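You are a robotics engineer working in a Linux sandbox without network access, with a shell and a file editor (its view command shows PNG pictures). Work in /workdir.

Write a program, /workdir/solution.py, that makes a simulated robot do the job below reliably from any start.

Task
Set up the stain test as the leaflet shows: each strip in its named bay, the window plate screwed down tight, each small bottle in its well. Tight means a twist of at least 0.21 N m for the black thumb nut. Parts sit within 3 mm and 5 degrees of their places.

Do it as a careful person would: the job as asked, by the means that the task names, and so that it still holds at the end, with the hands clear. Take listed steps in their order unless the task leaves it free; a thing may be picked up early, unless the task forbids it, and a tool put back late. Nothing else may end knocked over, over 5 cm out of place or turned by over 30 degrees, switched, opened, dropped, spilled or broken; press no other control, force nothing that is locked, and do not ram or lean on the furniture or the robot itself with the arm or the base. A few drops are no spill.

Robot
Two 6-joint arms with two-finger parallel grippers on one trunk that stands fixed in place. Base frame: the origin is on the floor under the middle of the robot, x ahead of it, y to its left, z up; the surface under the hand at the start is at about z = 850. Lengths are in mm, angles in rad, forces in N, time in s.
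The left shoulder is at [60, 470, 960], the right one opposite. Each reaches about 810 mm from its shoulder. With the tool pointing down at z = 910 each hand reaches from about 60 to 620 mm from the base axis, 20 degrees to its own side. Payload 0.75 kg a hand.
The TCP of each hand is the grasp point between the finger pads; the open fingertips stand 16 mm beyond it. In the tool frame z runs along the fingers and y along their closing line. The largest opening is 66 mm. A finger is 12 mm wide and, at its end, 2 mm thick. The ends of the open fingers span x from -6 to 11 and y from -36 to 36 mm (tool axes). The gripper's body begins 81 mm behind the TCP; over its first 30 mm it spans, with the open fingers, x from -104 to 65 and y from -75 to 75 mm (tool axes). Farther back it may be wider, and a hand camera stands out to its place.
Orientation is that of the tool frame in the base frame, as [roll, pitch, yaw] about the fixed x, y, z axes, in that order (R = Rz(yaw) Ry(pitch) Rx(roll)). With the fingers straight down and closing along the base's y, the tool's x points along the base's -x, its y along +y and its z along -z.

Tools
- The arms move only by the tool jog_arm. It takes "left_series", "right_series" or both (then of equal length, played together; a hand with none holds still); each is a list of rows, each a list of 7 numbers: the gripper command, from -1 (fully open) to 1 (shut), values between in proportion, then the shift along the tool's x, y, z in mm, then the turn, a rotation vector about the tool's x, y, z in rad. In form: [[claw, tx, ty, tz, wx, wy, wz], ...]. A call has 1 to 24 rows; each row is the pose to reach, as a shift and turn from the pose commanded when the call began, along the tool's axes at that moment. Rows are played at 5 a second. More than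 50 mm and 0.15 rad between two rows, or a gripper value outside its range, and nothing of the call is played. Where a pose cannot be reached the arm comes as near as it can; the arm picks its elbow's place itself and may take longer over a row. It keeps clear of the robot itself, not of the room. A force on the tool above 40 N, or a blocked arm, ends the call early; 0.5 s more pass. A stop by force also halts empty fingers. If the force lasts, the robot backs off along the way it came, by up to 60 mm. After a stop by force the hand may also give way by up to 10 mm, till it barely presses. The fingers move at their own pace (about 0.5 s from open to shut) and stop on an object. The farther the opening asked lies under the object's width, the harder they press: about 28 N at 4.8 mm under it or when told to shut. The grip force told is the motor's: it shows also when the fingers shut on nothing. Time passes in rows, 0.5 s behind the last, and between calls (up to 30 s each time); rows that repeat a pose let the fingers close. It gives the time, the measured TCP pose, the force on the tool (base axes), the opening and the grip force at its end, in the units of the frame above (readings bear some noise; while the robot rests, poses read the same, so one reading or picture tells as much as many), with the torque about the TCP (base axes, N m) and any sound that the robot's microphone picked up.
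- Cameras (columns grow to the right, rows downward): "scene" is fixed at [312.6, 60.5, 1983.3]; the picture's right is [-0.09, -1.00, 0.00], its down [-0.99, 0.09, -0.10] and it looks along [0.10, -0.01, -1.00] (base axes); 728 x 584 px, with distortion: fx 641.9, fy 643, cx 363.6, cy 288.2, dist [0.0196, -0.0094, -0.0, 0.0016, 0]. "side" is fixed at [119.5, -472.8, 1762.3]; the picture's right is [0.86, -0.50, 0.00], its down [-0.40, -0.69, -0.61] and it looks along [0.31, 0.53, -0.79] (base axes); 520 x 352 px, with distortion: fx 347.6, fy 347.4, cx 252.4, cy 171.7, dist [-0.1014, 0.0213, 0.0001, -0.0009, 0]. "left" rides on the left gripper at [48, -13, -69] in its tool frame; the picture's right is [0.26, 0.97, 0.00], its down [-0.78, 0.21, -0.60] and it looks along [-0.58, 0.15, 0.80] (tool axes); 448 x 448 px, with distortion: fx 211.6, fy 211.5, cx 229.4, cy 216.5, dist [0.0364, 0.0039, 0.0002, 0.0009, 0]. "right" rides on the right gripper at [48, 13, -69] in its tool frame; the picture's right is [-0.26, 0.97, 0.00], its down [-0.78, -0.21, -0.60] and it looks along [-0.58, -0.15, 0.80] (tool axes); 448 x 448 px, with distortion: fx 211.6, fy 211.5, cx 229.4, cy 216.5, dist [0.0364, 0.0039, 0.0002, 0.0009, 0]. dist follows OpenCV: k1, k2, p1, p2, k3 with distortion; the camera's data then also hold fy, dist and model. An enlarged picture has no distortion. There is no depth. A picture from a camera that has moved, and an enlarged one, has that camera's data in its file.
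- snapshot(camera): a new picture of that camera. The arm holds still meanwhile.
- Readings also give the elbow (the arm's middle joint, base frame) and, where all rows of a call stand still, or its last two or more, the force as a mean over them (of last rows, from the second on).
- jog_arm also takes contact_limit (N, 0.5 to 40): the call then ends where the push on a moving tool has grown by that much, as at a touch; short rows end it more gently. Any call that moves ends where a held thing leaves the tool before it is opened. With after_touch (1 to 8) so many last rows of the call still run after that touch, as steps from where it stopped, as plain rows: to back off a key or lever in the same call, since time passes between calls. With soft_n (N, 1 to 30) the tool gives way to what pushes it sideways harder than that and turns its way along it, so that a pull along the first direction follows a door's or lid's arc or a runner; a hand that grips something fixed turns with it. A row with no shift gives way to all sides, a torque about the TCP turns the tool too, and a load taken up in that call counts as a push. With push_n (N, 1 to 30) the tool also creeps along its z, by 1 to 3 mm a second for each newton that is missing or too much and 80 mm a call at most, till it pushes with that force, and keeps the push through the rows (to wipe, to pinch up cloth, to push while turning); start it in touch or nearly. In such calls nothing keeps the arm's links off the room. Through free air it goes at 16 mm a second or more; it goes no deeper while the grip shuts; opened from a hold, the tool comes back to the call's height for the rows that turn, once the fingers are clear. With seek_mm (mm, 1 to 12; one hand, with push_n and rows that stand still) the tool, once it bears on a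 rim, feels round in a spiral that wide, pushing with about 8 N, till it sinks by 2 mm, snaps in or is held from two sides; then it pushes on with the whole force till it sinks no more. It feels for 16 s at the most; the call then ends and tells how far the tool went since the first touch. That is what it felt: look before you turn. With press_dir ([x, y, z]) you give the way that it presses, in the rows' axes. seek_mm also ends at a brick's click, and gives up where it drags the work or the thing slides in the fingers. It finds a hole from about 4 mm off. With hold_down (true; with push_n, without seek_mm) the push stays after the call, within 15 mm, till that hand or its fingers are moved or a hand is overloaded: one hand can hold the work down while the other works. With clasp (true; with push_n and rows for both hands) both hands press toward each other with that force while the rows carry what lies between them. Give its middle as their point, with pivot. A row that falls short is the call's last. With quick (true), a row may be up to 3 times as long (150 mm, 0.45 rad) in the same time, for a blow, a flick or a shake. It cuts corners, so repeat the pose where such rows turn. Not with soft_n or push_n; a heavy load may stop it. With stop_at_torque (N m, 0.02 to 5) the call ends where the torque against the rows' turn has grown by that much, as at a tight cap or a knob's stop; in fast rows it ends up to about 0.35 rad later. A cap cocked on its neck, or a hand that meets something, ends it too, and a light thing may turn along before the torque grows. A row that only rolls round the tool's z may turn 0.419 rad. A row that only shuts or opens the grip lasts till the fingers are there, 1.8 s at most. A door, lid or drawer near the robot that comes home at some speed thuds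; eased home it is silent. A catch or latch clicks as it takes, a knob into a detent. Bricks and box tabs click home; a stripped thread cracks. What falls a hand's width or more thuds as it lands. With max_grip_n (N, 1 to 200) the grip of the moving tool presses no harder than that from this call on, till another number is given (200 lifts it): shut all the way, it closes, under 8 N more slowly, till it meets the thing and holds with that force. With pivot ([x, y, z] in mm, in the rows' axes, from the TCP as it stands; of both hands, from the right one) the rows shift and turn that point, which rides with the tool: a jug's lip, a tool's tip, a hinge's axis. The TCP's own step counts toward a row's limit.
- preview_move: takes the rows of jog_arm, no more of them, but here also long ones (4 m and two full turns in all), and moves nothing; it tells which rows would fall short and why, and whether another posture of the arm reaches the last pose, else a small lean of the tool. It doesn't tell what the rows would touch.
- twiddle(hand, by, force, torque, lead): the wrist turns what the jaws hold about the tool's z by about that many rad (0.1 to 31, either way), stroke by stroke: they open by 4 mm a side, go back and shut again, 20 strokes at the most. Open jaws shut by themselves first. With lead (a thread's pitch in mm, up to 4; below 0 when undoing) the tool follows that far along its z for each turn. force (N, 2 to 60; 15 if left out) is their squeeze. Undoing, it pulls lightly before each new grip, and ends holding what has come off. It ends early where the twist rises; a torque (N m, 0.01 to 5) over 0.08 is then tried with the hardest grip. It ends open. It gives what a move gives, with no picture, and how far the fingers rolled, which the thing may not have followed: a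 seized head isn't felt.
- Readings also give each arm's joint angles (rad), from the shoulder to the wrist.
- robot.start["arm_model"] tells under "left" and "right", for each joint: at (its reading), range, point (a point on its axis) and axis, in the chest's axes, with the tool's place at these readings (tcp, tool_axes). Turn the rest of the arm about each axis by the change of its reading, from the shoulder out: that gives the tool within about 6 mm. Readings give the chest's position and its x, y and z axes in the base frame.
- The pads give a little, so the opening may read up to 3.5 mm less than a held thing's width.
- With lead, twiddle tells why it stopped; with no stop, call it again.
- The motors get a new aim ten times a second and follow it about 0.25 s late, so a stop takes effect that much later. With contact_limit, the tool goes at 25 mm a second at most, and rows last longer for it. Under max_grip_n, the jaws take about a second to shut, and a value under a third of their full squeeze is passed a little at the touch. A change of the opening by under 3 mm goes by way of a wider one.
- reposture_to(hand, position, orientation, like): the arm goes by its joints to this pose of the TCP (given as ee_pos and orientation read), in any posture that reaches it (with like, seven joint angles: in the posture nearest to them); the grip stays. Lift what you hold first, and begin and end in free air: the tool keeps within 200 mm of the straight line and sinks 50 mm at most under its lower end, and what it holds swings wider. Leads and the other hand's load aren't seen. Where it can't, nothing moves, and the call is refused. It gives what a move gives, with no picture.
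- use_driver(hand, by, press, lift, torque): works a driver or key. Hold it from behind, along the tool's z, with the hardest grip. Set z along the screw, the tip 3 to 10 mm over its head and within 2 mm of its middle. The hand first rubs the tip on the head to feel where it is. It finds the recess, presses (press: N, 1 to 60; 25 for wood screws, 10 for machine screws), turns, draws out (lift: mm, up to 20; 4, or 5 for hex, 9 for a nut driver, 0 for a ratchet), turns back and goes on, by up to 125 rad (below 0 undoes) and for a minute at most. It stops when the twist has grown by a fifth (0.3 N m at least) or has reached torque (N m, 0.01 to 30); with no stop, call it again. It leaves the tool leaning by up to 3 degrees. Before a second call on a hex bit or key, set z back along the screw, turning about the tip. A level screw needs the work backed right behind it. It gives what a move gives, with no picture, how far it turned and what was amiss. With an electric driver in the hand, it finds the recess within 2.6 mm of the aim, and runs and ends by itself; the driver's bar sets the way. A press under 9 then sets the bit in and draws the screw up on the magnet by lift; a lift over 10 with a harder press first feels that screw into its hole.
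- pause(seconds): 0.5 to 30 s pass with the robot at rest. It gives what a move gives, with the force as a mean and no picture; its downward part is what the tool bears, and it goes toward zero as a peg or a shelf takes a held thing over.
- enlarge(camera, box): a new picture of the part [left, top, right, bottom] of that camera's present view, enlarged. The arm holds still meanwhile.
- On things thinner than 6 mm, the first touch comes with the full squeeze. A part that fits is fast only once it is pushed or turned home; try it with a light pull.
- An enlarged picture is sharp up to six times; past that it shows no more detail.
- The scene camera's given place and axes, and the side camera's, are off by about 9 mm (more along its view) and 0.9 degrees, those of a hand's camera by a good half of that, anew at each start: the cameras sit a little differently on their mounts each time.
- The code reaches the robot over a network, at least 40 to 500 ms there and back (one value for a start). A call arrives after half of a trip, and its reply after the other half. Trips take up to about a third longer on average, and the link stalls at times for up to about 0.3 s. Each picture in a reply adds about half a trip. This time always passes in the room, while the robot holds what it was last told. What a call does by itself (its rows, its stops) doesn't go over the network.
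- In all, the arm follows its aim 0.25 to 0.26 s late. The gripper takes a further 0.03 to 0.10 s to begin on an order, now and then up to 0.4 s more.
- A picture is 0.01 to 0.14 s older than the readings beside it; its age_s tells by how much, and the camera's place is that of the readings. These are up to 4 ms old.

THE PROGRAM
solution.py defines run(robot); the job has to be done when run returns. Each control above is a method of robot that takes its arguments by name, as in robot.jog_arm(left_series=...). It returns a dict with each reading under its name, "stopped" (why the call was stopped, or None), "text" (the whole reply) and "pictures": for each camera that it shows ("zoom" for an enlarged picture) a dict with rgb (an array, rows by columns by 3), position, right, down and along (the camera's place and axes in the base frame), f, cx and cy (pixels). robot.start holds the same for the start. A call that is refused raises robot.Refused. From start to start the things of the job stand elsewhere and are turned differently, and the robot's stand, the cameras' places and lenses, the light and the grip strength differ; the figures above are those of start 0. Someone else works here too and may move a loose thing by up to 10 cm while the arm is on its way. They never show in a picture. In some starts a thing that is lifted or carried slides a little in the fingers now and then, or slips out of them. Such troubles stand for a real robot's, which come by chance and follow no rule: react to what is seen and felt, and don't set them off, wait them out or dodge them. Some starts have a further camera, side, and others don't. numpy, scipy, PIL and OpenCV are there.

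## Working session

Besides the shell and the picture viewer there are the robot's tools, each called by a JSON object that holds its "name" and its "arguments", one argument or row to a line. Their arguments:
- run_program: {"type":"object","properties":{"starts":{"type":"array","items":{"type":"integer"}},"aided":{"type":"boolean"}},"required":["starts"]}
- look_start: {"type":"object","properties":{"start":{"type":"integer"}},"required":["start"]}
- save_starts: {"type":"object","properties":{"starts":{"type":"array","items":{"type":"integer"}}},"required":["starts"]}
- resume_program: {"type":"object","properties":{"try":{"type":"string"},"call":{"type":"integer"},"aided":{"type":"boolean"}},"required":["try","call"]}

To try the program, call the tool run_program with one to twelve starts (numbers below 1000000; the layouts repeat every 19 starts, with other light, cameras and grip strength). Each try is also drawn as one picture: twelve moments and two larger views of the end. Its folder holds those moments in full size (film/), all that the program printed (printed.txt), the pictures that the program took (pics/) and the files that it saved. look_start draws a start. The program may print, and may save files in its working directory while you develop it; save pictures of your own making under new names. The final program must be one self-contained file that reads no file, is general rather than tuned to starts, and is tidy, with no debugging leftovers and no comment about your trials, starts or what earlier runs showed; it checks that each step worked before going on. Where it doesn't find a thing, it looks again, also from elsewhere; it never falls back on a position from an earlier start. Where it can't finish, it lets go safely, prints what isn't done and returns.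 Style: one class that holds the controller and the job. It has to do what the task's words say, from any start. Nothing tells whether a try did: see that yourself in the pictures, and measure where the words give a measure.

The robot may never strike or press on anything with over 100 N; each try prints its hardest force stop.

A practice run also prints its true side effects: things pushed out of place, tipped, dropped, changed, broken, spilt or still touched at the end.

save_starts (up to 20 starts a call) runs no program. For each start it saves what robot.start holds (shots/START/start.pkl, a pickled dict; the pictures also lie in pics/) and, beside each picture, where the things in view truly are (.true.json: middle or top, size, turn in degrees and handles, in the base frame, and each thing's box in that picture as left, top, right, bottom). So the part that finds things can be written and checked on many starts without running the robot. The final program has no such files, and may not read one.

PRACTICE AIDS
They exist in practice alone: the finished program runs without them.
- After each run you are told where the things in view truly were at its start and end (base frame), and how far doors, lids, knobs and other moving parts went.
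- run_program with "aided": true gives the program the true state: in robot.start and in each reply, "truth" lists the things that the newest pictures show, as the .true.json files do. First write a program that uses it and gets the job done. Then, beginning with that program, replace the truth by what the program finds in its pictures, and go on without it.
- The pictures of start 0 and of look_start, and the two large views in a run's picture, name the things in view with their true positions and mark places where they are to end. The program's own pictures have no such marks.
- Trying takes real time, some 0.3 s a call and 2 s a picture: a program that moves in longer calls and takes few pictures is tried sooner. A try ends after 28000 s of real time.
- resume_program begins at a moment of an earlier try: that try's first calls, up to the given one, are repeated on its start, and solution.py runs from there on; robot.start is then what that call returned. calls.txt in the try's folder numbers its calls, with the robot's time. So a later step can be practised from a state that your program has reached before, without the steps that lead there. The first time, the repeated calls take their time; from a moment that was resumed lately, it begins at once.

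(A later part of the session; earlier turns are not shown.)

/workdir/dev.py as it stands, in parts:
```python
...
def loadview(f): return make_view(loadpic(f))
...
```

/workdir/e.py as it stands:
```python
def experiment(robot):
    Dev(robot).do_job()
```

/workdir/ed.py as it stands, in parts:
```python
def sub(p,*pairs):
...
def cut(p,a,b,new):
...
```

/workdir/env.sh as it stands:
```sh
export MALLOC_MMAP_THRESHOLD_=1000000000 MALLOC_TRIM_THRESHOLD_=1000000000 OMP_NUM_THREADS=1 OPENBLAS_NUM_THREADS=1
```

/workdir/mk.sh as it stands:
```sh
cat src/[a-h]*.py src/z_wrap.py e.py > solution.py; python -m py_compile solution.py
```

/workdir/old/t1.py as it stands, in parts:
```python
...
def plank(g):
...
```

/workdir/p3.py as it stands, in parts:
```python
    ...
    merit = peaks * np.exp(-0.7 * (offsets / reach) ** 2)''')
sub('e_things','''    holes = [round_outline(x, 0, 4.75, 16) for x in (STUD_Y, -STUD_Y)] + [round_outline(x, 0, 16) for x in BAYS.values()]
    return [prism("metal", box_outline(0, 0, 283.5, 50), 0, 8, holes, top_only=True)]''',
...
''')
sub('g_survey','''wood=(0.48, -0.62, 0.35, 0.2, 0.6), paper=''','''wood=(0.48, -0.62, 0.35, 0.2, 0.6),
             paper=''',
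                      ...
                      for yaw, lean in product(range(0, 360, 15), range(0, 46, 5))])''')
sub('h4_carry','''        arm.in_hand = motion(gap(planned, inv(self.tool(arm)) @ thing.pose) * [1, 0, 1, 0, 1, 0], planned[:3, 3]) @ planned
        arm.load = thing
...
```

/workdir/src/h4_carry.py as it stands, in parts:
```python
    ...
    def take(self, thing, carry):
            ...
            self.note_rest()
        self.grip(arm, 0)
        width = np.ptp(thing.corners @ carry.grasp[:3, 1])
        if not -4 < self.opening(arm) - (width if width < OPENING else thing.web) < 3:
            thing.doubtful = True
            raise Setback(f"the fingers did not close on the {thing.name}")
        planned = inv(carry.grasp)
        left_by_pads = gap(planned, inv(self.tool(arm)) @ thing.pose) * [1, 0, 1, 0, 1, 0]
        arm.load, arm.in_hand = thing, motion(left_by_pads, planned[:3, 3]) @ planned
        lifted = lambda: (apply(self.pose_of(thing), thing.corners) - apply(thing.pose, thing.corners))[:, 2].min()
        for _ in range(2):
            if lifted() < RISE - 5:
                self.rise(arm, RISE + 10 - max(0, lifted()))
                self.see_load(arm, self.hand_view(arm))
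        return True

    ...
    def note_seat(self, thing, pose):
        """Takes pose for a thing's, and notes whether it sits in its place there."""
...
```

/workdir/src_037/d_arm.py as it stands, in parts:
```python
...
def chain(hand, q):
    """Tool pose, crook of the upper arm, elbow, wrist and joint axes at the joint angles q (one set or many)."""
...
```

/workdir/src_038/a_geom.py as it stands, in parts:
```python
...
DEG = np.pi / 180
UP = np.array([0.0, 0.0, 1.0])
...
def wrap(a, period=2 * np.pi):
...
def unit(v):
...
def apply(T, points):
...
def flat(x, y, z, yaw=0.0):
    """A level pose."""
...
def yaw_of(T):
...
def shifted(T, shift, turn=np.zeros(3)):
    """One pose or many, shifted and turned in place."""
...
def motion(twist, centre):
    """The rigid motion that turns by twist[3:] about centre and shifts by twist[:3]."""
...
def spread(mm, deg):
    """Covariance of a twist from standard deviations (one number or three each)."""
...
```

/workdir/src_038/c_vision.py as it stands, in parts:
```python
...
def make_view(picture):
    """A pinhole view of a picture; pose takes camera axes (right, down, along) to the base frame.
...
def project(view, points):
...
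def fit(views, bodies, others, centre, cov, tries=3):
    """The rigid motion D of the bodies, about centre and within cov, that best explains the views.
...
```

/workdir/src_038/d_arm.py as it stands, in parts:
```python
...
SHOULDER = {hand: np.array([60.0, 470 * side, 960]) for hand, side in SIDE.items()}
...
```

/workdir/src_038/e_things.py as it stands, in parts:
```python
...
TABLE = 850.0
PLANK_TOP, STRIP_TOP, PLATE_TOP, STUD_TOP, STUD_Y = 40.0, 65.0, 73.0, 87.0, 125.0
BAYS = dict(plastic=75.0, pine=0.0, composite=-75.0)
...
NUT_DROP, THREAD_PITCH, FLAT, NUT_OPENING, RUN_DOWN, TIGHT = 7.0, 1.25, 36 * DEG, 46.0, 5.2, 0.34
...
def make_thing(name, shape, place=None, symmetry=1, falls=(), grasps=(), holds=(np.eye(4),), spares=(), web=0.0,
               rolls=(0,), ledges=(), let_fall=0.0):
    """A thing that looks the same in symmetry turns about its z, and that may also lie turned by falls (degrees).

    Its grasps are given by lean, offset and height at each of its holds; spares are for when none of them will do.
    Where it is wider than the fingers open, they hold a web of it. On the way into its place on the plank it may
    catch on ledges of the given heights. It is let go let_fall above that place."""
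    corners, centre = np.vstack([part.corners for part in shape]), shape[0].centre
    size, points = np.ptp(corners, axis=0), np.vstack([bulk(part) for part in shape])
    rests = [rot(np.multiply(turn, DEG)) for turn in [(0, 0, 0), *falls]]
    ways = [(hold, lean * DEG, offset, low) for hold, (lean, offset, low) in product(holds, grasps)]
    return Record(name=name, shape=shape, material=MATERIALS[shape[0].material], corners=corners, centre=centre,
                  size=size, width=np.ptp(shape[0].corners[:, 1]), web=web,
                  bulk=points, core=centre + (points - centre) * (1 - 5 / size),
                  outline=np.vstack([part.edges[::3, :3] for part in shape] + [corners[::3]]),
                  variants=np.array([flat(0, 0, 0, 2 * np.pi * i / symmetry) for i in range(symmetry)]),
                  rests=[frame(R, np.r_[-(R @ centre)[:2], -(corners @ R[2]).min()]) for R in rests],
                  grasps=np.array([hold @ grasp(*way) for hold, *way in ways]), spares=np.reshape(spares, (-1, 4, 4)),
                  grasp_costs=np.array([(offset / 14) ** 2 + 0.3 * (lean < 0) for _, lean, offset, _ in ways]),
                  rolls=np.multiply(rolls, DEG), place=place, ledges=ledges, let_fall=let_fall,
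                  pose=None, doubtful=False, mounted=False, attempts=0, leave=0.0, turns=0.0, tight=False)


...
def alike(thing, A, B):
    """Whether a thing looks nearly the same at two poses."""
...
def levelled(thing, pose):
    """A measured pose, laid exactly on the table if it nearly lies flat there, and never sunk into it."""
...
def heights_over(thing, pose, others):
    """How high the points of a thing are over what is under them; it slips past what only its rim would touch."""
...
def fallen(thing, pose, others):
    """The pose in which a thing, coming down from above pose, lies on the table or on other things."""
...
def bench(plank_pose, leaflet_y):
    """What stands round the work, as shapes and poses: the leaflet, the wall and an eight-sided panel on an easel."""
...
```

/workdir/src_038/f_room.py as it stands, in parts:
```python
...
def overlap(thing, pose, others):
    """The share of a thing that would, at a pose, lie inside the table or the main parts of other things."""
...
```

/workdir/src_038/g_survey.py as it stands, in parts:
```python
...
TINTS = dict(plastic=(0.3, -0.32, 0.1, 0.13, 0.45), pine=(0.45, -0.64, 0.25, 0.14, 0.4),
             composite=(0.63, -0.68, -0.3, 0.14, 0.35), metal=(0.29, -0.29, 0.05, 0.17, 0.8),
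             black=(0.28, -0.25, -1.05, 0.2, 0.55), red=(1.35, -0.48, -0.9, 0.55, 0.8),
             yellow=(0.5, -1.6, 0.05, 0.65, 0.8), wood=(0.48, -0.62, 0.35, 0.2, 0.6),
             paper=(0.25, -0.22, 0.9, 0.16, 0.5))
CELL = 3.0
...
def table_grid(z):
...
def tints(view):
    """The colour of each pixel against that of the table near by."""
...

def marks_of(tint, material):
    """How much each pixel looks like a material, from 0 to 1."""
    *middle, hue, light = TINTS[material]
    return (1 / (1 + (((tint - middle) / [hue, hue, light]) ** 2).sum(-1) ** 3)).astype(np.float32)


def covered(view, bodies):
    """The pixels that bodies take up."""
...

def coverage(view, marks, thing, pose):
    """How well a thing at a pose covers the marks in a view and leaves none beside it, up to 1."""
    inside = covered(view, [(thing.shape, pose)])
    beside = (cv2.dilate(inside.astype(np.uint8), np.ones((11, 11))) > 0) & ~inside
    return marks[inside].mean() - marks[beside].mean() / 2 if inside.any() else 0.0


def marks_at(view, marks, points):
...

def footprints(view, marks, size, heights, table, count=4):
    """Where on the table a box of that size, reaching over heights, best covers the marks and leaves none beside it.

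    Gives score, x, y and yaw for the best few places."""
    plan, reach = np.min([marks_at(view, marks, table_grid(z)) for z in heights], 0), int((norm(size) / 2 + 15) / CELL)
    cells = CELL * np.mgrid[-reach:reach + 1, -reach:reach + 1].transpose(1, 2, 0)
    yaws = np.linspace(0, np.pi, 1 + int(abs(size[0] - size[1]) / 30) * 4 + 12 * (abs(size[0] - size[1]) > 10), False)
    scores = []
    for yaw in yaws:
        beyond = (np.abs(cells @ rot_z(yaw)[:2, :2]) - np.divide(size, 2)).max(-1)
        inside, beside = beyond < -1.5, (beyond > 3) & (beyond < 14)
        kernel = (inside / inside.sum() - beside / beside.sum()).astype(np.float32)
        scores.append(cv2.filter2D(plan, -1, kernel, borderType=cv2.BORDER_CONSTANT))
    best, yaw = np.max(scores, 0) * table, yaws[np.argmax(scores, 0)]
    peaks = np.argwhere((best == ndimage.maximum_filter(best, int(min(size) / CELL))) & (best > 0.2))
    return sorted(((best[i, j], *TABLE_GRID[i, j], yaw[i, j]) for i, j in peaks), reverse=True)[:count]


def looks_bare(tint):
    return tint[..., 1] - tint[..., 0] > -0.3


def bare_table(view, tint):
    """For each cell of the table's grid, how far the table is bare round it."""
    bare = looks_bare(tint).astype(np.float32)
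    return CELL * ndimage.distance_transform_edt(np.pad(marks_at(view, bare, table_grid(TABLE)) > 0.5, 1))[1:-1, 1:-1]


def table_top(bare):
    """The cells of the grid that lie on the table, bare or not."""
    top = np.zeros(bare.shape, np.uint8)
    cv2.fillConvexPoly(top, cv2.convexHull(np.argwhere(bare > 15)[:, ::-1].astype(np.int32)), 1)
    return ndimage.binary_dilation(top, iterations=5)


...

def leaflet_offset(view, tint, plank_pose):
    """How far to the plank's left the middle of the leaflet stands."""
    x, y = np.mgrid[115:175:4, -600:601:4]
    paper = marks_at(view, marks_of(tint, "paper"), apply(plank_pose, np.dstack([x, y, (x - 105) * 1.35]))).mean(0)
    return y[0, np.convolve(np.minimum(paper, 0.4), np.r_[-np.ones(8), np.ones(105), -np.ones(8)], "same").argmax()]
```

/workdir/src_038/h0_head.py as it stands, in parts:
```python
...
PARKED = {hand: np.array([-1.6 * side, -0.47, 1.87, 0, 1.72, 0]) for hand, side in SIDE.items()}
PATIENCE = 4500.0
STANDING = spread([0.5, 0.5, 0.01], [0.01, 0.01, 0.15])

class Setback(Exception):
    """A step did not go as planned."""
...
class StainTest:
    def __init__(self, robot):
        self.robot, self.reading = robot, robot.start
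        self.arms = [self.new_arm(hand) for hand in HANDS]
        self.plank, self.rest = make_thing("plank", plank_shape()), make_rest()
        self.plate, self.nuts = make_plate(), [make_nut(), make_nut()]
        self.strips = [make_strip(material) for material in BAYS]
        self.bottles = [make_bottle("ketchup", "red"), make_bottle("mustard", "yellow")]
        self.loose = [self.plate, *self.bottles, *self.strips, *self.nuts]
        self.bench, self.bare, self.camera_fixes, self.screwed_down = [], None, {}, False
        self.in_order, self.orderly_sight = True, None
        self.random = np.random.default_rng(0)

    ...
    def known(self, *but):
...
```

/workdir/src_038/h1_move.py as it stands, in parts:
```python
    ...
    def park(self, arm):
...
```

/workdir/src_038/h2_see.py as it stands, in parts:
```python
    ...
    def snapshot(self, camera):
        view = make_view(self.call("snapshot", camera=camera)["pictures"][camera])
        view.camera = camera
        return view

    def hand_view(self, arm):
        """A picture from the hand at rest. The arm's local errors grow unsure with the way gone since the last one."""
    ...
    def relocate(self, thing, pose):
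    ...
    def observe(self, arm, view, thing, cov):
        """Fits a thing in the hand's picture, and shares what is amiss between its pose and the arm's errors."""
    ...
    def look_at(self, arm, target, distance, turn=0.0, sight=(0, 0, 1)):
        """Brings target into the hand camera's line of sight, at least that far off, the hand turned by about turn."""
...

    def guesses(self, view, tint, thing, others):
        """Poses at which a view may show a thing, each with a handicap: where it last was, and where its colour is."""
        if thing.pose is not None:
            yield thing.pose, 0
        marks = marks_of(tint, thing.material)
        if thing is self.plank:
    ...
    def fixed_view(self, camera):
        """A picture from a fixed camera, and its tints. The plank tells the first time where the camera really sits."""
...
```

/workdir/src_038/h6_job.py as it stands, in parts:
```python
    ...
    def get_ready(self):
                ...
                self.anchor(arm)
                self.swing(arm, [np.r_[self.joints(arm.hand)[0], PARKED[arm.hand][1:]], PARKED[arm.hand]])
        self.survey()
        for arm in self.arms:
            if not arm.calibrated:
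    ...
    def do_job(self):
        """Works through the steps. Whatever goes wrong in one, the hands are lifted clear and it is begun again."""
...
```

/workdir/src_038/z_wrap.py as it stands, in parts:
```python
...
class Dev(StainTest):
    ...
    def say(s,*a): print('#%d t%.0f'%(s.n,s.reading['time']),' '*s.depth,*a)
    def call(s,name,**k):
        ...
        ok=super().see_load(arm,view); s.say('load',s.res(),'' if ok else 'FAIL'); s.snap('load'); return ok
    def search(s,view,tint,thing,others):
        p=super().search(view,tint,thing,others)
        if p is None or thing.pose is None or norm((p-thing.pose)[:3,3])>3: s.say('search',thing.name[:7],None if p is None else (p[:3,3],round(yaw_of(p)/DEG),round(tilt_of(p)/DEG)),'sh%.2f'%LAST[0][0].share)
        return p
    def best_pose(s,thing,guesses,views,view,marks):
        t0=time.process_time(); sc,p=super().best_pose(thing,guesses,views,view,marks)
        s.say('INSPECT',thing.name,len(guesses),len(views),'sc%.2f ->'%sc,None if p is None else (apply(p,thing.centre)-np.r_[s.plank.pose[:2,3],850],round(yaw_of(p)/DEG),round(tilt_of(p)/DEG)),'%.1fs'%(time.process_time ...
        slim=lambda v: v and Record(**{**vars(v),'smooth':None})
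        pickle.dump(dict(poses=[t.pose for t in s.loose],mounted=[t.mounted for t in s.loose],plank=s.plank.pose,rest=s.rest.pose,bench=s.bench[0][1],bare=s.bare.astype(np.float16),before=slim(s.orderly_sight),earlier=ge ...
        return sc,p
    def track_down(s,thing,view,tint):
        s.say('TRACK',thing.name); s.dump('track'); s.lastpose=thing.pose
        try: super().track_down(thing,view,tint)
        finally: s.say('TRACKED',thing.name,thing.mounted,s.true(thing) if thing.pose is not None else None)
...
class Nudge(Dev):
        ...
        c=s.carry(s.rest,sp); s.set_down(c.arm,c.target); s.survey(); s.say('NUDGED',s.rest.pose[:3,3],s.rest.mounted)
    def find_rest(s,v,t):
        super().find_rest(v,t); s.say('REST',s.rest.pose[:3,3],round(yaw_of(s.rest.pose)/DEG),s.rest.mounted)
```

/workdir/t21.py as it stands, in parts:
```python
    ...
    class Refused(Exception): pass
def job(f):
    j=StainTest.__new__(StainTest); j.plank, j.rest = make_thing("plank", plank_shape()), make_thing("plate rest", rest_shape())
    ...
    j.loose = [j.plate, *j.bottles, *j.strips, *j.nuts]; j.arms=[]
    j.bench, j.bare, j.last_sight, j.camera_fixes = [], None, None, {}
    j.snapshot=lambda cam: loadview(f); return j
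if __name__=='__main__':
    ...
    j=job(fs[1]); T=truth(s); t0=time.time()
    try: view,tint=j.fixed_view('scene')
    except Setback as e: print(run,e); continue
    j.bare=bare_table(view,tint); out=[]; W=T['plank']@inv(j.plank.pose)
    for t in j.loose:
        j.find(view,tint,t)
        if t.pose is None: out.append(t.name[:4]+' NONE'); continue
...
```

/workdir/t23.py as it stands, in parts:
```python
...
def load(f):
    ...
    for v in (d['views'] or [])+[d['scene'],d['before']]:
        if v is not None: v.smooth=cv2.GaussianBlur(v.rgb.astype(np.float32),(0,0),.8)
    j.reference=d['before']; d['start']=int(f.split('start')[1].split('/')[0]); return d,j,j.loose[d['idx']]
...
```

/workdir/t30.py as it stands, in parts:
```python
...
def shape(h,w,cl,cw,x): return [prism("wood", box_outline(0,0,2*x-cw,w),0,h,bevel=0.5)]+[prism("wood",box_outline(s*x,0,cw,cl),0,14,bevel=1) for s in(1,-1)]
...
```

```bash
cd /workdir; . ./env.sh; cp -r src src_039; python - <<'E'
from ed import *
sub('g_survey','''def marks_of(tint, material):
    """How much each pixel looks like a material, from 0 to 1."""
    *middle, hue, light = TINTS[material]
    return (1 / (1 + (((tint - middle) / [hue, hue, light]) ** 2).sum(-1) ** 3)).astype(np.float32)
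''','''def marks_of(view, material):
    """How much each pixel looks like a material, from 0 to 1."""
    *middle, hue, light = TINTS[material]
    return (1 / (1 + (((view.tint - middle) / [hue, hue, light]) ** 2).sum(-1) ** 3)).astype(np.float32)
''',
'def footprints(view, marks, size, heights, table, count=4):','def footprints(view, marks, size, heights, count=4):',
'best, yaw = np.max(scores, 0) * table, yaws[np.argmax(scores, 0)]','best, yaw = np.max(scores, 0) * table_top(bare_table(view)), yaws[np.argmax(scores, 0)]',
'''def looks_bare(tint):
    return tint[..., 1] - tint[..., 0] > -0.3


def bare_table(view, tint):
    """For each cell of the table's grid, how far the table is bare round it."""
    bare = looks_bare(tint).astype(np.float32)
    return CELL * ndimage.distance_transform_edt(np.pad(marks_at(view, bare, table_grid(TABLE)) > 0.5, 1))[1:-1, 1:-1]
''','''def looks_bare(view):
    return (view.tint[..., 1] - view.tint[..., 0] > -0.3).astype(np.float32)


def bare_table(view):
    """For each cell of the table's grid, how far the table is bare round it."""
    bare = marks_at(view, looks_bare(view), table_grid(TABLE)) > 0.5
    return CELL * ndimage.distance_transform_edt(np.pad(bare, 1))[1:-1, 1:-1]
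''',
'''    cv2.fillConvexPoly(top, cv2.convexHull(np.argwhere(bare > 15)[:, ::-1].astype(np.int32)), 1)
''','''    if bare.max() > 15:
        cv2.fillConvexPoly(top, cv2.convexHull(np.argwhere(bare > 15)[:, ::-1].astype(np.int32)), 1)
''',
'''def leaflet_offset(view, tint, plank_pose):''','''def leaflet_offset(view, plank_pose):''',
'''    paper = marks_at(view, marks_of(tint, "paper"), apply(plank_pose, np.dstack([x, y, (x - 105) * 1.35]))).mean(0)
    return y[0, np.convolve(np.minimum(paper, 0.4), np.r_[-np.ones(8), np.ones(105), -np.ones(8)], "same").argmax()]
''','''    slope = apply(plank_pose, np.dstack([x, y, (x - 105) * 1.35]))
    paper, bare = (marks_at(view, marks, slope).mean(0) for marks in (marks_of(view, "paper"), looks_bare(view)))
    span = np.r_[-np.ones(8), np.ones(105), -np.ones(8)]
    return y[0, np.convolve(np.minimum(paper, 0.4) - 0.3 * bare, span, "same").argmax()]
''')
sub('h0_head','self.bench, self.bare, self.camera_fixes, self.screwed_down = [], None, {}, False','self.bench, self.bare, self.scene_fix, self.screwed_down = [], None, np.eye(4), False')
sub('e_things','pose=None, doubtful=False, mounted=False, attempts=0, leave=0.0, turns=0.0, tight=False)','pose=None, doubtful=False, hidden=False, mounted=False, attempts=0, leave=0.0, turns=0.0, tight=False)')
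sub('h2_see','        view.camera = camera\n','        view.camera, view.tint = camera, tints(view)\n')
cut('h2_see','    def guesses(self',None,'''    def guesses(self, view, thing, others):
        """Poses at which a view may show a thing, each with a handicap: where it last was, and where its colour is."""
        if thing.pose is not None:
            yield thing.pose, 0
        marks = marks_of(view, thing.material)
        if thing is self.plank:
            marks = np.max([marks, marks_of(view, "red"), marks_of(view, "yellow"), 0.6 * marks_of(view, "black")], 0)
        else:
            marks = marks * ~covered(view, others)
        part = thing.shape[0]
        z = TABLE + self.rest.size[2] * (thing is self.plate)
        places = footprints(view, marks, 2 * part.half[:2], z + part.centre[2] + np.array([0, part.half[2]]))
        for score, x, y, yaw in places:
            yield flat(x, y, z, wrap(yaw, np.pi)), 0.4 * (places[0][0] - score) + 0.15 * (thing.pose is not None)

    def search(self, view, thing, others):
        """The pose that best explains a thing's colour and outline in a view, or None."""
        is_plank, best, most = thing is self.plank, None, 0.55
        tilt = 0.7 if view.camera == "scene" else 4
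        cov = spread([6, 6, 15], [tilt, tilt, 4]) if is_plank else spread([5, 5, 0.1], [0.1, 0.1, 6])
        for pose, handicap in self.guesses(view, thing, others):
            found = fit([view], [(thing.shape, pose)], others, pose[:3, 3], cov, tries=2)
            if found.share - handicap > most and (is_plank or overlap(thing, found.D @ pose, [self.plank]) < 0.12):
                best, most = found.D @ pose, found.share - handicap
            if most > 0.82 and (pose is thing.pose or not is_plank):
                break
        return best

    def scene_view(self):
        view = self.snapshot("scene")
        view.pose = self.scene_fix @ view.pose
        self.bare = bare_table(view)
        return view

    def wide_views(self, places):
        """Pictures of places on the table from high above, each by the nearer hand."""
        for place in places:
            arm = min(self.arms, key=lambda arm: norm(SHOULDER[arm.hand] - place))
            with suppress(Blocked):
                self.look_at(arm, place, 370, sight=PAST_FINGERS)
                view = self.hand_view(arm)
                if arm.calibrated:
                    self.observe(arm, view, self.plank, 4 * STANDING)
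                self.park(arm)
                yield view

    def find_plank(self):
        """Finds the plank, and by it where the scene camera really sits and what stands round the work."""
        for view in chain([self.scene_view()], self.wide_views(np.array([[480, y, TABLE] for y in (-20, -150, 150)]))):
            if (seen := self.search(view, self.plank, [])) is not None:
                self.plank.pose = flat(*seen[:2, 3], TABLE, yaw_of(seen))
                self.bench = bench(self.plank.pose, leaflet_offset(view, seen))
                if view.camera == "scene":
                    self.scene_fix = self.plank.pose @ inv(seen)
                return
        raise Setback("the plank is not to be seen")

    def survey(self):
        """Parks the arms, and finds the plank and every thing that can still move."""
        for arm in self.arms:
            self.park(arm)
        view = self.scene_view()
        seen = self.search(view, self.plank, [(t.shape, t.pose) for t in self.loose if t.mounted])
        if seen is not None:
            if norm((seen - self.plank.pose)[:2, 3]) + 200 * abs(yaw_of(seen @ inv(self.plank.pose))) > 9:
                self.relocate(self.plank, flat(*seen[:2, 3], TABLE, yaw_of(seen)))
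        for thing in self.loose:
            if not (thing.mounted or thing.doubtful or thing.hidden):
                self.find(view, thing)
        if self.rest.pose is not None and (self.plate.doubtful or norm((self.plate.pose - self.rest.pose)[:3, 3]) > 15):
            self.find_rest(view)
        if not all(arm.calibrated for arm in self.arms):
            return
        for thing in sorted(self.loose, key=lambda thing: thing.mounted):
            if thing.doubtful or (thing.mounted and not self.stays_put(view, thing)):
                self.in_order = False
                self.track_down(thing, view)
                thing.hidden = self.shown(view, thing) < 0.6
        if self.in_order:
            self.orderly_sight = view
            for thing in self.loose:
                thing.orderly_pose = thing.pose

    def find(self, view, thing):
        """Finds a thing where it was, or standing elsewhere on the table."""
        thing.pose = self.search(view, thing, self.backdrop(thing))
        thing.doubtful = thing.pose is None
        if thing is self.plate and not thing.doubtful and abs(thing.pose[2, 3] - TABLE - self.rest.size[2]) < 1:
            self.rest.pose = shifted(thing.pose, -self.rest.size[2] * UP)

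    def note_rest(self):
        """Notes where the plate rest belongs, before the hands first come near enough to shift it."""
        if self.rest.place is None and self.rest.pose is not None:
            self.rest.place = inv(self.plank.pose) @ self.rest.pose

    def find_rest(self, view):
        """Finds the plate rest once the plate is off it, and notes whether it is still about where it belongs."""
        if (seen := self.search(view, self.rest, self.backdrop(self.rest))) is not None:
            self.rest.pose = seen
        if self.rest.place is not None:
            off = inv(self.plank.pose @ self.rest.place) @ self.rest.pose
            self.rest.mounted = norm(off[:2, 3]) < 33 and abs(wrap(yaw_of(off), np.pi)) < 20 * DEG

    def shown(self, view, thing):
        """The share of a thing's outline that a view shows where the thing is taken to be."""
        cov = spread([2, 2, 0.1], 0.5)
        return fit([view], [(thing.shape, thing.pose)], self.backdrop(thing), thing.pose[:3, 3], cov).share

    def stays_put(self, view, thing):
        """Whether a mounted thing is held in its place, or else is still seen there, as far as the view can tell."""
        under_plate = thing.material in BAYS and self.plate.mounted
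        under_nut = thing is self.plate and any(nut.mounted for nut in self.nuts)
        return under_plate or under_nut or thing.turns > 1 or thing.hidden or self.shown(view, thing) > 0.4

    def mark_traces(self, view, thing):
        """Marks where a thing may lie: its colour; over other things, what has changed since all was in order."""
        marks, before, taken = marks_of(view, thing.material), self.orderly_sight, covered(view, self.backdrop())
        view.marks = marks * ~taken
        if before is not None and view.camera == before.camera:
            changes = np.clip(np.abs(view.smooth - before.smooth).max(-1) / 16 - 0.5, 0, 1)
            was_there = ndimage.binary_dilation(covered(view, [(thing.shape, thing.orderly_pose)]), iterations=2)
            on_table = np.maximum(marks, 0.8 * changes * (1 - looks_bare(view)))
            view.marks = np.where(was_there, marks, np.where(taken, changes, on_table))

    def lying_guesses(self, view, thing):
        """Poses in which a thing may have come to lie where a view shows traces of it, the best marked first."""
        self.mark_traces(view, thing)
        others, guesses = self.known(thing), []
        for rest in thing.rests:
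            size, height = np.ptp(apply(rest, thing.shape[0].corners), axis=0), TABLE + apply(rest, thing.centre)[2]
            for _, x, y, yaw in footprints(view, view.marks, size[:2], [height, height + size[2] / 2]):
                sight = (view.pose[:3, 3] - [x, y, height]) / (view.pose[2, 3] - height)
                for turn, level in product(np.arange(0, 360, 180 if size.max() > 40 else 45) * DEG, (None, 0, 60)):
                    pose = lying = flat(x, y, TABLE, yaw + turn) @ rest
                    for _ in range(0 if level is None else 2):
                        lying = fallen(thing, shifted(pose, level * sight), others)
                        level = apply(lying, thing.centre)[2] - height
                    if overlap(thing, lying, others) < 0.15 and not any(alike(thing, lying, old) for old in guesses):
                        guesses.append(lying)
        return sorted(guesses, key=lambda pose: -coverage(view, thing, pose))

    def look_round(self, target):
        """Two close pictures of a place from different sides, by the nearer hand that can get them."""
        views = []
        for arm in sorted(self.arms, key=lambda arm: norm(SHOULDER[arm.hand] - target)):
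            for turn in (0.7, -0.7)[len(views):]:
                with suppress(Blocked):
                    self.look_at(arm, target, 200, turn, sight=PAST_FINGERS)
                    views.append(self.hand_view(arm))
                    self.observe(arm, views[-1], self.plank, 4 * STANDING)
            self.park(arm)
        return views

    def best_pose(self, thing, guesses, views):
        """The score and the pose, near one of the guesses, that the edges and the marks in views bear out best."""
        others, backdrop = self.known(thing), self.backdrop(thing)

        def judged(pose, cov, bonus=0.0):
            found = fit(views, [(thing.shape, pose)], backdrop, apply(pose, thing.centre), cov, tries=2)
            pose, edges = found.D @ pose, found.count / (found.count / max(found.share, 0.01) + 40)
            unlikely = 1.5 * overlap(thing, pose, others) + max(heights_over(thing, pose, others).min() - 3, 0) / 30
            return edges + max(coverage(view, thing, pose) for view in views) / 2 - unlikely + bonus, pose

        ranked = [judged(pose, spread([6, 6, 1], [0.7, 0.7, 10]), 0.05) for pose in guesses]
        for i in range(120):
            ranked.sort(key=lambda result: -result[0])
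            if ranked[0][0] > 1.3 - i / 500:
                break
            pose, draw = ranked[min(i % 3 * i % 5, len(ranked) - 1)][1], self.random.normal(size=7)
            centre = apply(pose, thing.centre)
            loose_way = (15 * unit(views[-1].pose[:3, 3] - centre), thing.size[0] / 6 * pose[:3, 0])[i % 7 > 4]
            pose = motion(draw[:6] * [3, 3, 3, 0.2, 0.2, 0.1] + np.r_[draw[6] * loose_way, 0, 0, 0], centre) @ pose
            ranked.append(judged(fallen(thing, pose, others) if i % 2 else pose, spread(7, 10)))
        return max(ranked, key=lambda result: result[0])

    def inspect(self, thing, guesses, view):
        """Looks closely at the places where guesses put a thing. Gives its pose, or None if it is at none of them."""
        results = [(0.8, None)]
        while guesses and coverage(view, thing, guesses[0]) > 0.3 and len(results) < 4 and results[-1][0] < 1.15:
            place = apply(guesses[0], thing.centre)
            way = lambda pose: norm(apply(pose, thing.centre) - place)
            views, there = self.look_round(place), [pose for pose in guesses if way(pose) < 60]
            there += [pose for close in views for pose in self.lying_guesses(close, thing)[:2] if way(pose) < 90]
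            results.append(self.best_pose(thing, there, views + [view]))
            guesses = [pose for pose in guesses if way(pose) >= 60]
        return max(results, key=lambda result: result[0])[1]

    def track_down(self, thing, view):
        """Finds a thing that may lie anywhere and anyhow: in the scene's view, or else from the hands."""
        last, thing.pose, thing.mounted, thing.doubtful = [thing.pose] * (thing.pose is not None), None, False, True
        round_plank = [[x, side * y, 0] for x, y in ((130, 380), (-60, 400), (-60, 130)) for side in (1, -1)]
        for view in chain([view], self.wide_views([T[:3, 3] for T in last] + [*apply(self.plank.pose, round_plank)])):
            if (pose := self.inspect(thing, self.lying_guesses(view, thing) + last, view)) is not None:
                thing.doubtful = False
                return self.note_seat(thing, levelled(thing, pose))
        raise Setback(f"the {thing.name} is not to be seen")
''')
sub('g_survey','''def coverage(view, marks, thing, pose):
    """How well a thing at a pose covers the marks in a view and leaves none beside it, up to 1."""''','''def coverage(view, thing, pose):
    """How well a thing at a pose covers a view's marks and leaves none beside it, up to 1."""''',
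'return marks[inside].mean() - marks[beside].mean() / 2 if inside.any() else 0.0','return view.marks[inside].mean() - view.marks[beside].mean() / 2 if inside.any() and beside.any() else 0.0')
sub('h0_head','STANDING = ','PAST_FINGERS = (0, -0.45, 1)\nSTANDING = ')
sub('h6_job','''PARKED[arm.hand][1:]], PARKED[arm.hand]])
''','''PARKED[arm.hand][1:]], PARKED[arm.hand]])
            self.find_plank()
''')
sub('h4_carry','''        arm.load, arm.in_hand = thing, motion(left_by_pads, planned[:3, 3]) @ planned
''','''        arm.load, arm.in_hand, thing.hidden = thing, motion(left_by_pads, planned[:3, 3]) @ planned, False
''')
E
python lint.py | tail -4; grep -n "compress" src/*.py; grep -n "def apply" -A3 src/a_geom.py; cat src/c_vision.py | sed -n 1,60p
```

```text
unused local .0 in genexpr
unused globals ['compress']
undefined attrs set() unused set()
2105 lines; long: []
src/a_geom.py:9:from itertools import chain, compress, product
61:def apply(T, points):
62-    return np.asarray(points, float) @ T[:3, :3].T + T[:3, 3]
63-
64-
# ---------------------------------------------------------------- fitting shapes to pictures


def make_view(picture):
    """A pinhole view of a picture; pose takes camera axes (right, down, along) to the base frame.

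    Its riders are the bodies that move with the camera, with their poses in its axes."""
    rgb, f = np.ascontiguousarray(picture["rgb"]), float(picture["f"])
    cx, cy = float(picture["cx"]), float(picture["cy"])
    if picture.get("dist") is not None:
        K = np.array([[f, 0, cx], [0, picture.get("fy", f), cy], [0, 0, 1]])
        maps = cv2.initUndistortRectifyMap(K, np.asarray(picture["dist"], float), None,
                                           np.array([[f, 0, cx], [0, f, cy], [0, 0, 1]]), rgb.shape[1::-1], cv2.CV_32F)
        rgb = cv2.remap(rgb, *maps, cv2.INTER_CUBIC, borderMode=cv2.BORDER_REPLICATE)
    axes = np.array([picture["right"], picture["down"], picture["along"]], float).T
    u, _, vt = np.linalg.svd(axes)
    return Record(rgb=rgb, smooth=cv2.GaussianBlur(rgb.astype(np.float32), (0, 0), 0.8), f=f,
                  centre=np.array([cx, cy]), size=np.array(rgb.shape[1::-1]), riders=[],
                  pose=frame(u @ vt, picture["position"]))


def project(view, points):
    local = apply(inv(view.pose), points)
    return view.centre + view.f * local[..., :2] / np.maximum(local[..., 2:], 1e-3), local[..., 2]


def in_view(view, pixels, margin=0):
    return ((pixels >= margin) & (pixels <= view.size - 1 - margin)).all(-1)


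def sample(image, pixels):
    pixels = np.asarray(pixels, np.float32)
    grid = pixels.reshape(len(pixels), -1, 2)
    values = cv2.remap(image, grid, None, cv2.INTER_LINEAR, borderMode=cv2.BORDER_REPLICATE)
    return values.reshape(pixels.shape[:-1] + image.shape[2:])


def span_inside(planes, origin, directions):
    """Where rays enter and leave a convex body."""
    rate = directions @ planes[:, :3].T
    t = -(planes[:, :3] @ origin + planes[:, 3]) / np.where(np.abs(rate) < 1e-9, 1e-9, rate)
    entering = rate <= -1e-9
    return np.where(entering, t, -np.inf).max(1), np.where(entering, np.inf, t).min(1)


def cast(bodies, origin, directions):
    """First hit of each ray among bodies (pairs of shape and pose): distance, material and body number."""
    depth = np.full(len(directions), np.inf)
    material, owner = np.zeros(len(directions), int), np.full(len(directions), -1)
    for number, (shape, pose) in enumerate(bodies):
        o, d = apply(inv(pose), origin), directions @ pose[:3, :3]
        for part in shape:
            to = part.centre - o
            near = np.flatnonzero(to @ to - np.maximum(d @ to, 0) ** 2 < part.radius ** 2)
            enter, leave = span_inside(part.planes, o, d[near])
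            for hole in part.holes:
                start, end = span_inside(hole, o, d[near])
                enter = np.where((start <= enter) & (enter < end), end, enter)
            hit = (enter < leave) & (enter > 0) & (enter < depth[near])
            depth[near[hit]], material[near[hit]], owner[near[hit]] = enter[hit], part.material, number
```

```bash
cd /workdir; . ./env.sh; python - <<'E'
from ed import *
sub('a_geom','from itertools import chain, compress, product','from itertools import chain, product')
sub('h2_see','''        marks, before, taken = marks_of(view, thing.material), self.orderly_sight, covered(view, self.backdrop())
''','''        marks, before = marks_of(view, thing.material), self.orderly_sight
        taken = covered(view, self.backdrop() + [(shape, view.pose @ pose) for shape, pose in view.riders])
''')
sub('z_wrap','''    def search(s,view,tint,thing,others):
        p=super().search(view,tint,thing,others)''','''    def search(s,view,thing,others):
        p=super().search(view,thing,others)''',
'''    def best_pose(s,thing,guesses,views,view,marks):
        t0=time.process_time(); sc,p=super().best_pose(thing,guesses,views,view,marks)
''','''    def best_pose(s,thing,guesses,views):
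        t0=time.process_time(); sc,p=super().best_pose(thing,guesses,views); *views,view=views; marks=view.marks
''',"{**vars(v),'smooth':None}","{**vars(v),'smooth':None,'tint':None,'marks':None}",
"s.say('INSPECT',thing.name,","s.say('INSPECT',view.camera,thing.name,",
'''    def track_down(s,thing,view,tint):''','''    def track_down(s,thing,view):''','super().track_down(thing,view,tint)','super().track_down(thing,view)',
'''    def find_rest(s,v,t):
        super().find_rest(v,t);''','''    def find_rest(s,v):
        super().find_rest(v);''')
s=open('src/z_wrap.py').read()
s+='''class Hide(Dev):
    """Practice only: paints a shelf over part of the scene pictures, to try the search from the hands."""
    cap=430; patch=None
    def steps_left(s):
        L=Dev.steps_left(s)
        if s.patch is None or not all(a.calibrated for a in s.arms): return L
        if not hasattr(s,'surveyed'): return [('survey',s.first)]
        t=s.strips[0] if s.victim is s.plank else min([x for x in s.loose if x.material==s.victim.material],key=lambda x:norm(x.pose[:2,3]-s.at[:2])) if not hasattr(s,'aim') else s.aim
        s.aim=t
        if t.material=='black': t.place=flat(0,-STUD_Y,STUD_TOP-NUT_DROP)
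        return [] if t.mounted else [('hidden '+t.name,partial(s.bring,t))]
    def first(s): s.survey(); s.surveyed=True
    def snapshot(s,camera):
        r=s.call('snapshot',camera=camera); p=r['pictures'][camera]
        if camera=='scene':
            if s.patch is None:
                k=int(abs(s.robot.start['left_ee_pos'][0]*10)+abs(s.robot.start['right_ee_pos'][1]*1000)); rng=np.random.default_rng(k)
                word,s.victim=HIDDEN(s)
                c=[t for t in r['truth'] if word in t['name']][0]; s.at=np.array(c['centre']); v=make_view(p)
                edge=(-70,-70,0,10)[rng.integers(4)]; w=260 if word=='plank' else 75
                if word=='plank': edge=-80
                s.patch=project(v,s.at+np.array([[edge,-w,0],[edge,w,0],[300,w,0],[300,-w,0]]))[0].round().astype(np.int32); s.say('HIDE',word,edge,s.at)
            p=dict(p); p['rgb']=cv2.fillConvexPoly(np.array(p['rgb']),s.patch,(205,150,75))
        view=make_view(p); view.camera,view.tint=camera,tints(view); return view
'''
open('src/z_wrap.py','w').write(s)
import re
s=open('t21.py').read()
s=s.replace('j.bench, j.bare, j.last_sight, j.camera_fixes = [], None, None, {}','j.bench, j.bare, j.scene_fix = [], None, np.eye(4)').replace('j.snapshot=lambda cam: loadview(f); return j','j.snapshot=lambda cam: tinted(loadview(f),cam); j.wide_views=lambda p: iter([]); return j').replace('def job(f):','def tinted(v,cam): v.camera,v.tint=cam,tints(v); return v\ndef job(f):').replace("try: view,tint=j.fixed_view('scene')","try: j.find_plank(); view=j.scene_view()").replace('j.bare=bare_table(view,tint); ','').replace('j.find(view,tint,t)','j.find(view,t)')
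open('t21.py','w').write(s)
s=open('t23.py').read()
s=s.replace("v.smooth=cv2.GaussianBlur(v.rgb.astype(np.float32),(0,0),.8)","v.smooth=cv2.GaussianBlur(v.rgb.astype(np.float32),(0,0),.8); tinted(v,getattr(v,'camera','scene' if v.size[0]>600 else 'left'))")
open('t23.py','w').write(s)
s=open('t26.py').read()
s=s.replace("j.other_views=lambda: iter([]); ","").replace("j.track_down(t,d['scene'],tints(d['scene']))","j.track_down(t,d['scene'])")
open('t26.py','w').write(s)
E
python lint.py | tail -4; cp /tmp/res.pkl res_old.pkl 2>/dev/null; time python t26.py
```

```text
unused local .0 in genexpr
unused globals []
undefined attrs set() unused set()
2106 lines; long: []
Still running in the background as job /tmp/bash_jobs.1000/3f844e97bb4a (pid 14272).
```

```bash
cat /tmp/bash_jobs.1000/3f844e97bb4a/stdout /tmp/bash_jobs.1000/3f844e97bb4a/stderr | tail -30; cd /workdir; python - <<'E'
import pickle
R=pickle.load(open('res_old.pkl','rb')); print('OLD',len(R),sum(' ok' in r[0] for r in R.values()))
for r in R.values():
    if ' ok' not in r[0]: print(r[0])
E
```

```text
unused local .0 in genexpr
unused globals []
undefined attrs set() unused set()
2106 lines; long: []
98 88 mean s 14.244897959183673
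111:0107 plastic WRONG e272 tilt 0/0 true [ 0. 75. 53.] L1 8s
113:0440 thumb n WRONG e7 tilt 150/180 true [  18. -179.   50.] L1 15s
114:0366 window  WRONG e28 tilt 3/0 true [-22. -75.  51.] L2 37s
114:0831 mustard none MISSED true [  -1. -204.  127.] t0 L2 28s
117:0286 window  WRONG e18 tilt 0/0 true [-34. -73.  51.] L2 36s
117:0294 composi none MISSED true [-102.  -76.   12.] t180 L3 45s
122:0309 composi WRONG e4 tilt 11/0 true [-159.   18.   34.] L3 39s
122:0398 pine st WRONG e170 tilt 1/0 true [-185.  144.   12.] L3 50s
201:0063 plastic WRONG e4 tilt 18/33 true [-97.  55.  23.] L1 13s
204:0088 plastic WRONG e8 tilt 0/0 true [-90. -32.  12.] L3 47s

real	12m12.287s
user	23m37.908s
sys	0m4.165s
OLD 98 88
111:0107 plastic WRONG e272 tilt 0/0 true [ 0. 75. 53.] L1 5s
113:0440 thumb n WRONG e7 tilt 150/180 true [  18. -179.   50.] L1 12s
114:0366 window  WRONG e27 tilt 3/0 true [-22. -75.  51.] L2 32s
114:0831 mustard none MISSED true [  -1. -204.  127.] t0 L2 25s
117:0286 window  WRONG e18 tilt 0/0 true [-34. -73.  51.] L2 31s
117:0294 composi none MISSED true [-102.  -76.   12.] t180 L3 38s
122:0309 composi WRONG e4 tilt 11/0 true [-159.   18.   34.] L3 32s
122:0398 pine st WRONG e220 tilt 18/0 true [-185.  144.   12.] L3 40s
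201:0063 plastic WRONG e4 tilt 18/33 true [-97.  55.  23.] L1 11s
204:0088 plastic WRONG e9 tilt 161/0 true [-90. -32.  12.] L3 42s
```

```bash
cd /workdir; . ./env.sh; python - <<'E'
import pickle
M={}
for s,w in zip((300,301,302,303,304,305,306,307,316,320,335,144),('plastic','pine','composite','ketchup','nut','plank','mustard','nut',None,None,None,None)):
    d=pickle.load(open('shots/%d/start.pkl'%s,'rb')); M[int(abs(d['left_ee_pos'][0]*10)+abs(d['right_ee_pos'][1]*1000))]=w
open('e.py','w').write('''MAP=%r
def WORD(robot):
    k=int(abs(robot.start['left_ee_pos'][0]*10)+abs(robot.start['right_ee_pos'][1]*1000)); return MAP[min(MAP,key=lambda x:abs(x-k))]
def HIDDEN(s):
    w=WORD(s.robot); return w,next(t for t in [s.plank]+s.loose if w in t.name)
def experiment(robot):
    (Hide if WORD(robot) else Dev)(robot).do_job()
'''%M)
print(sorted(M))
E
sh mk.sh
```

```text
[71242, 79941, 81077, 81316, 84303, 98006, 103313, 109058, 129540, 134368, 165006, 167807]
```

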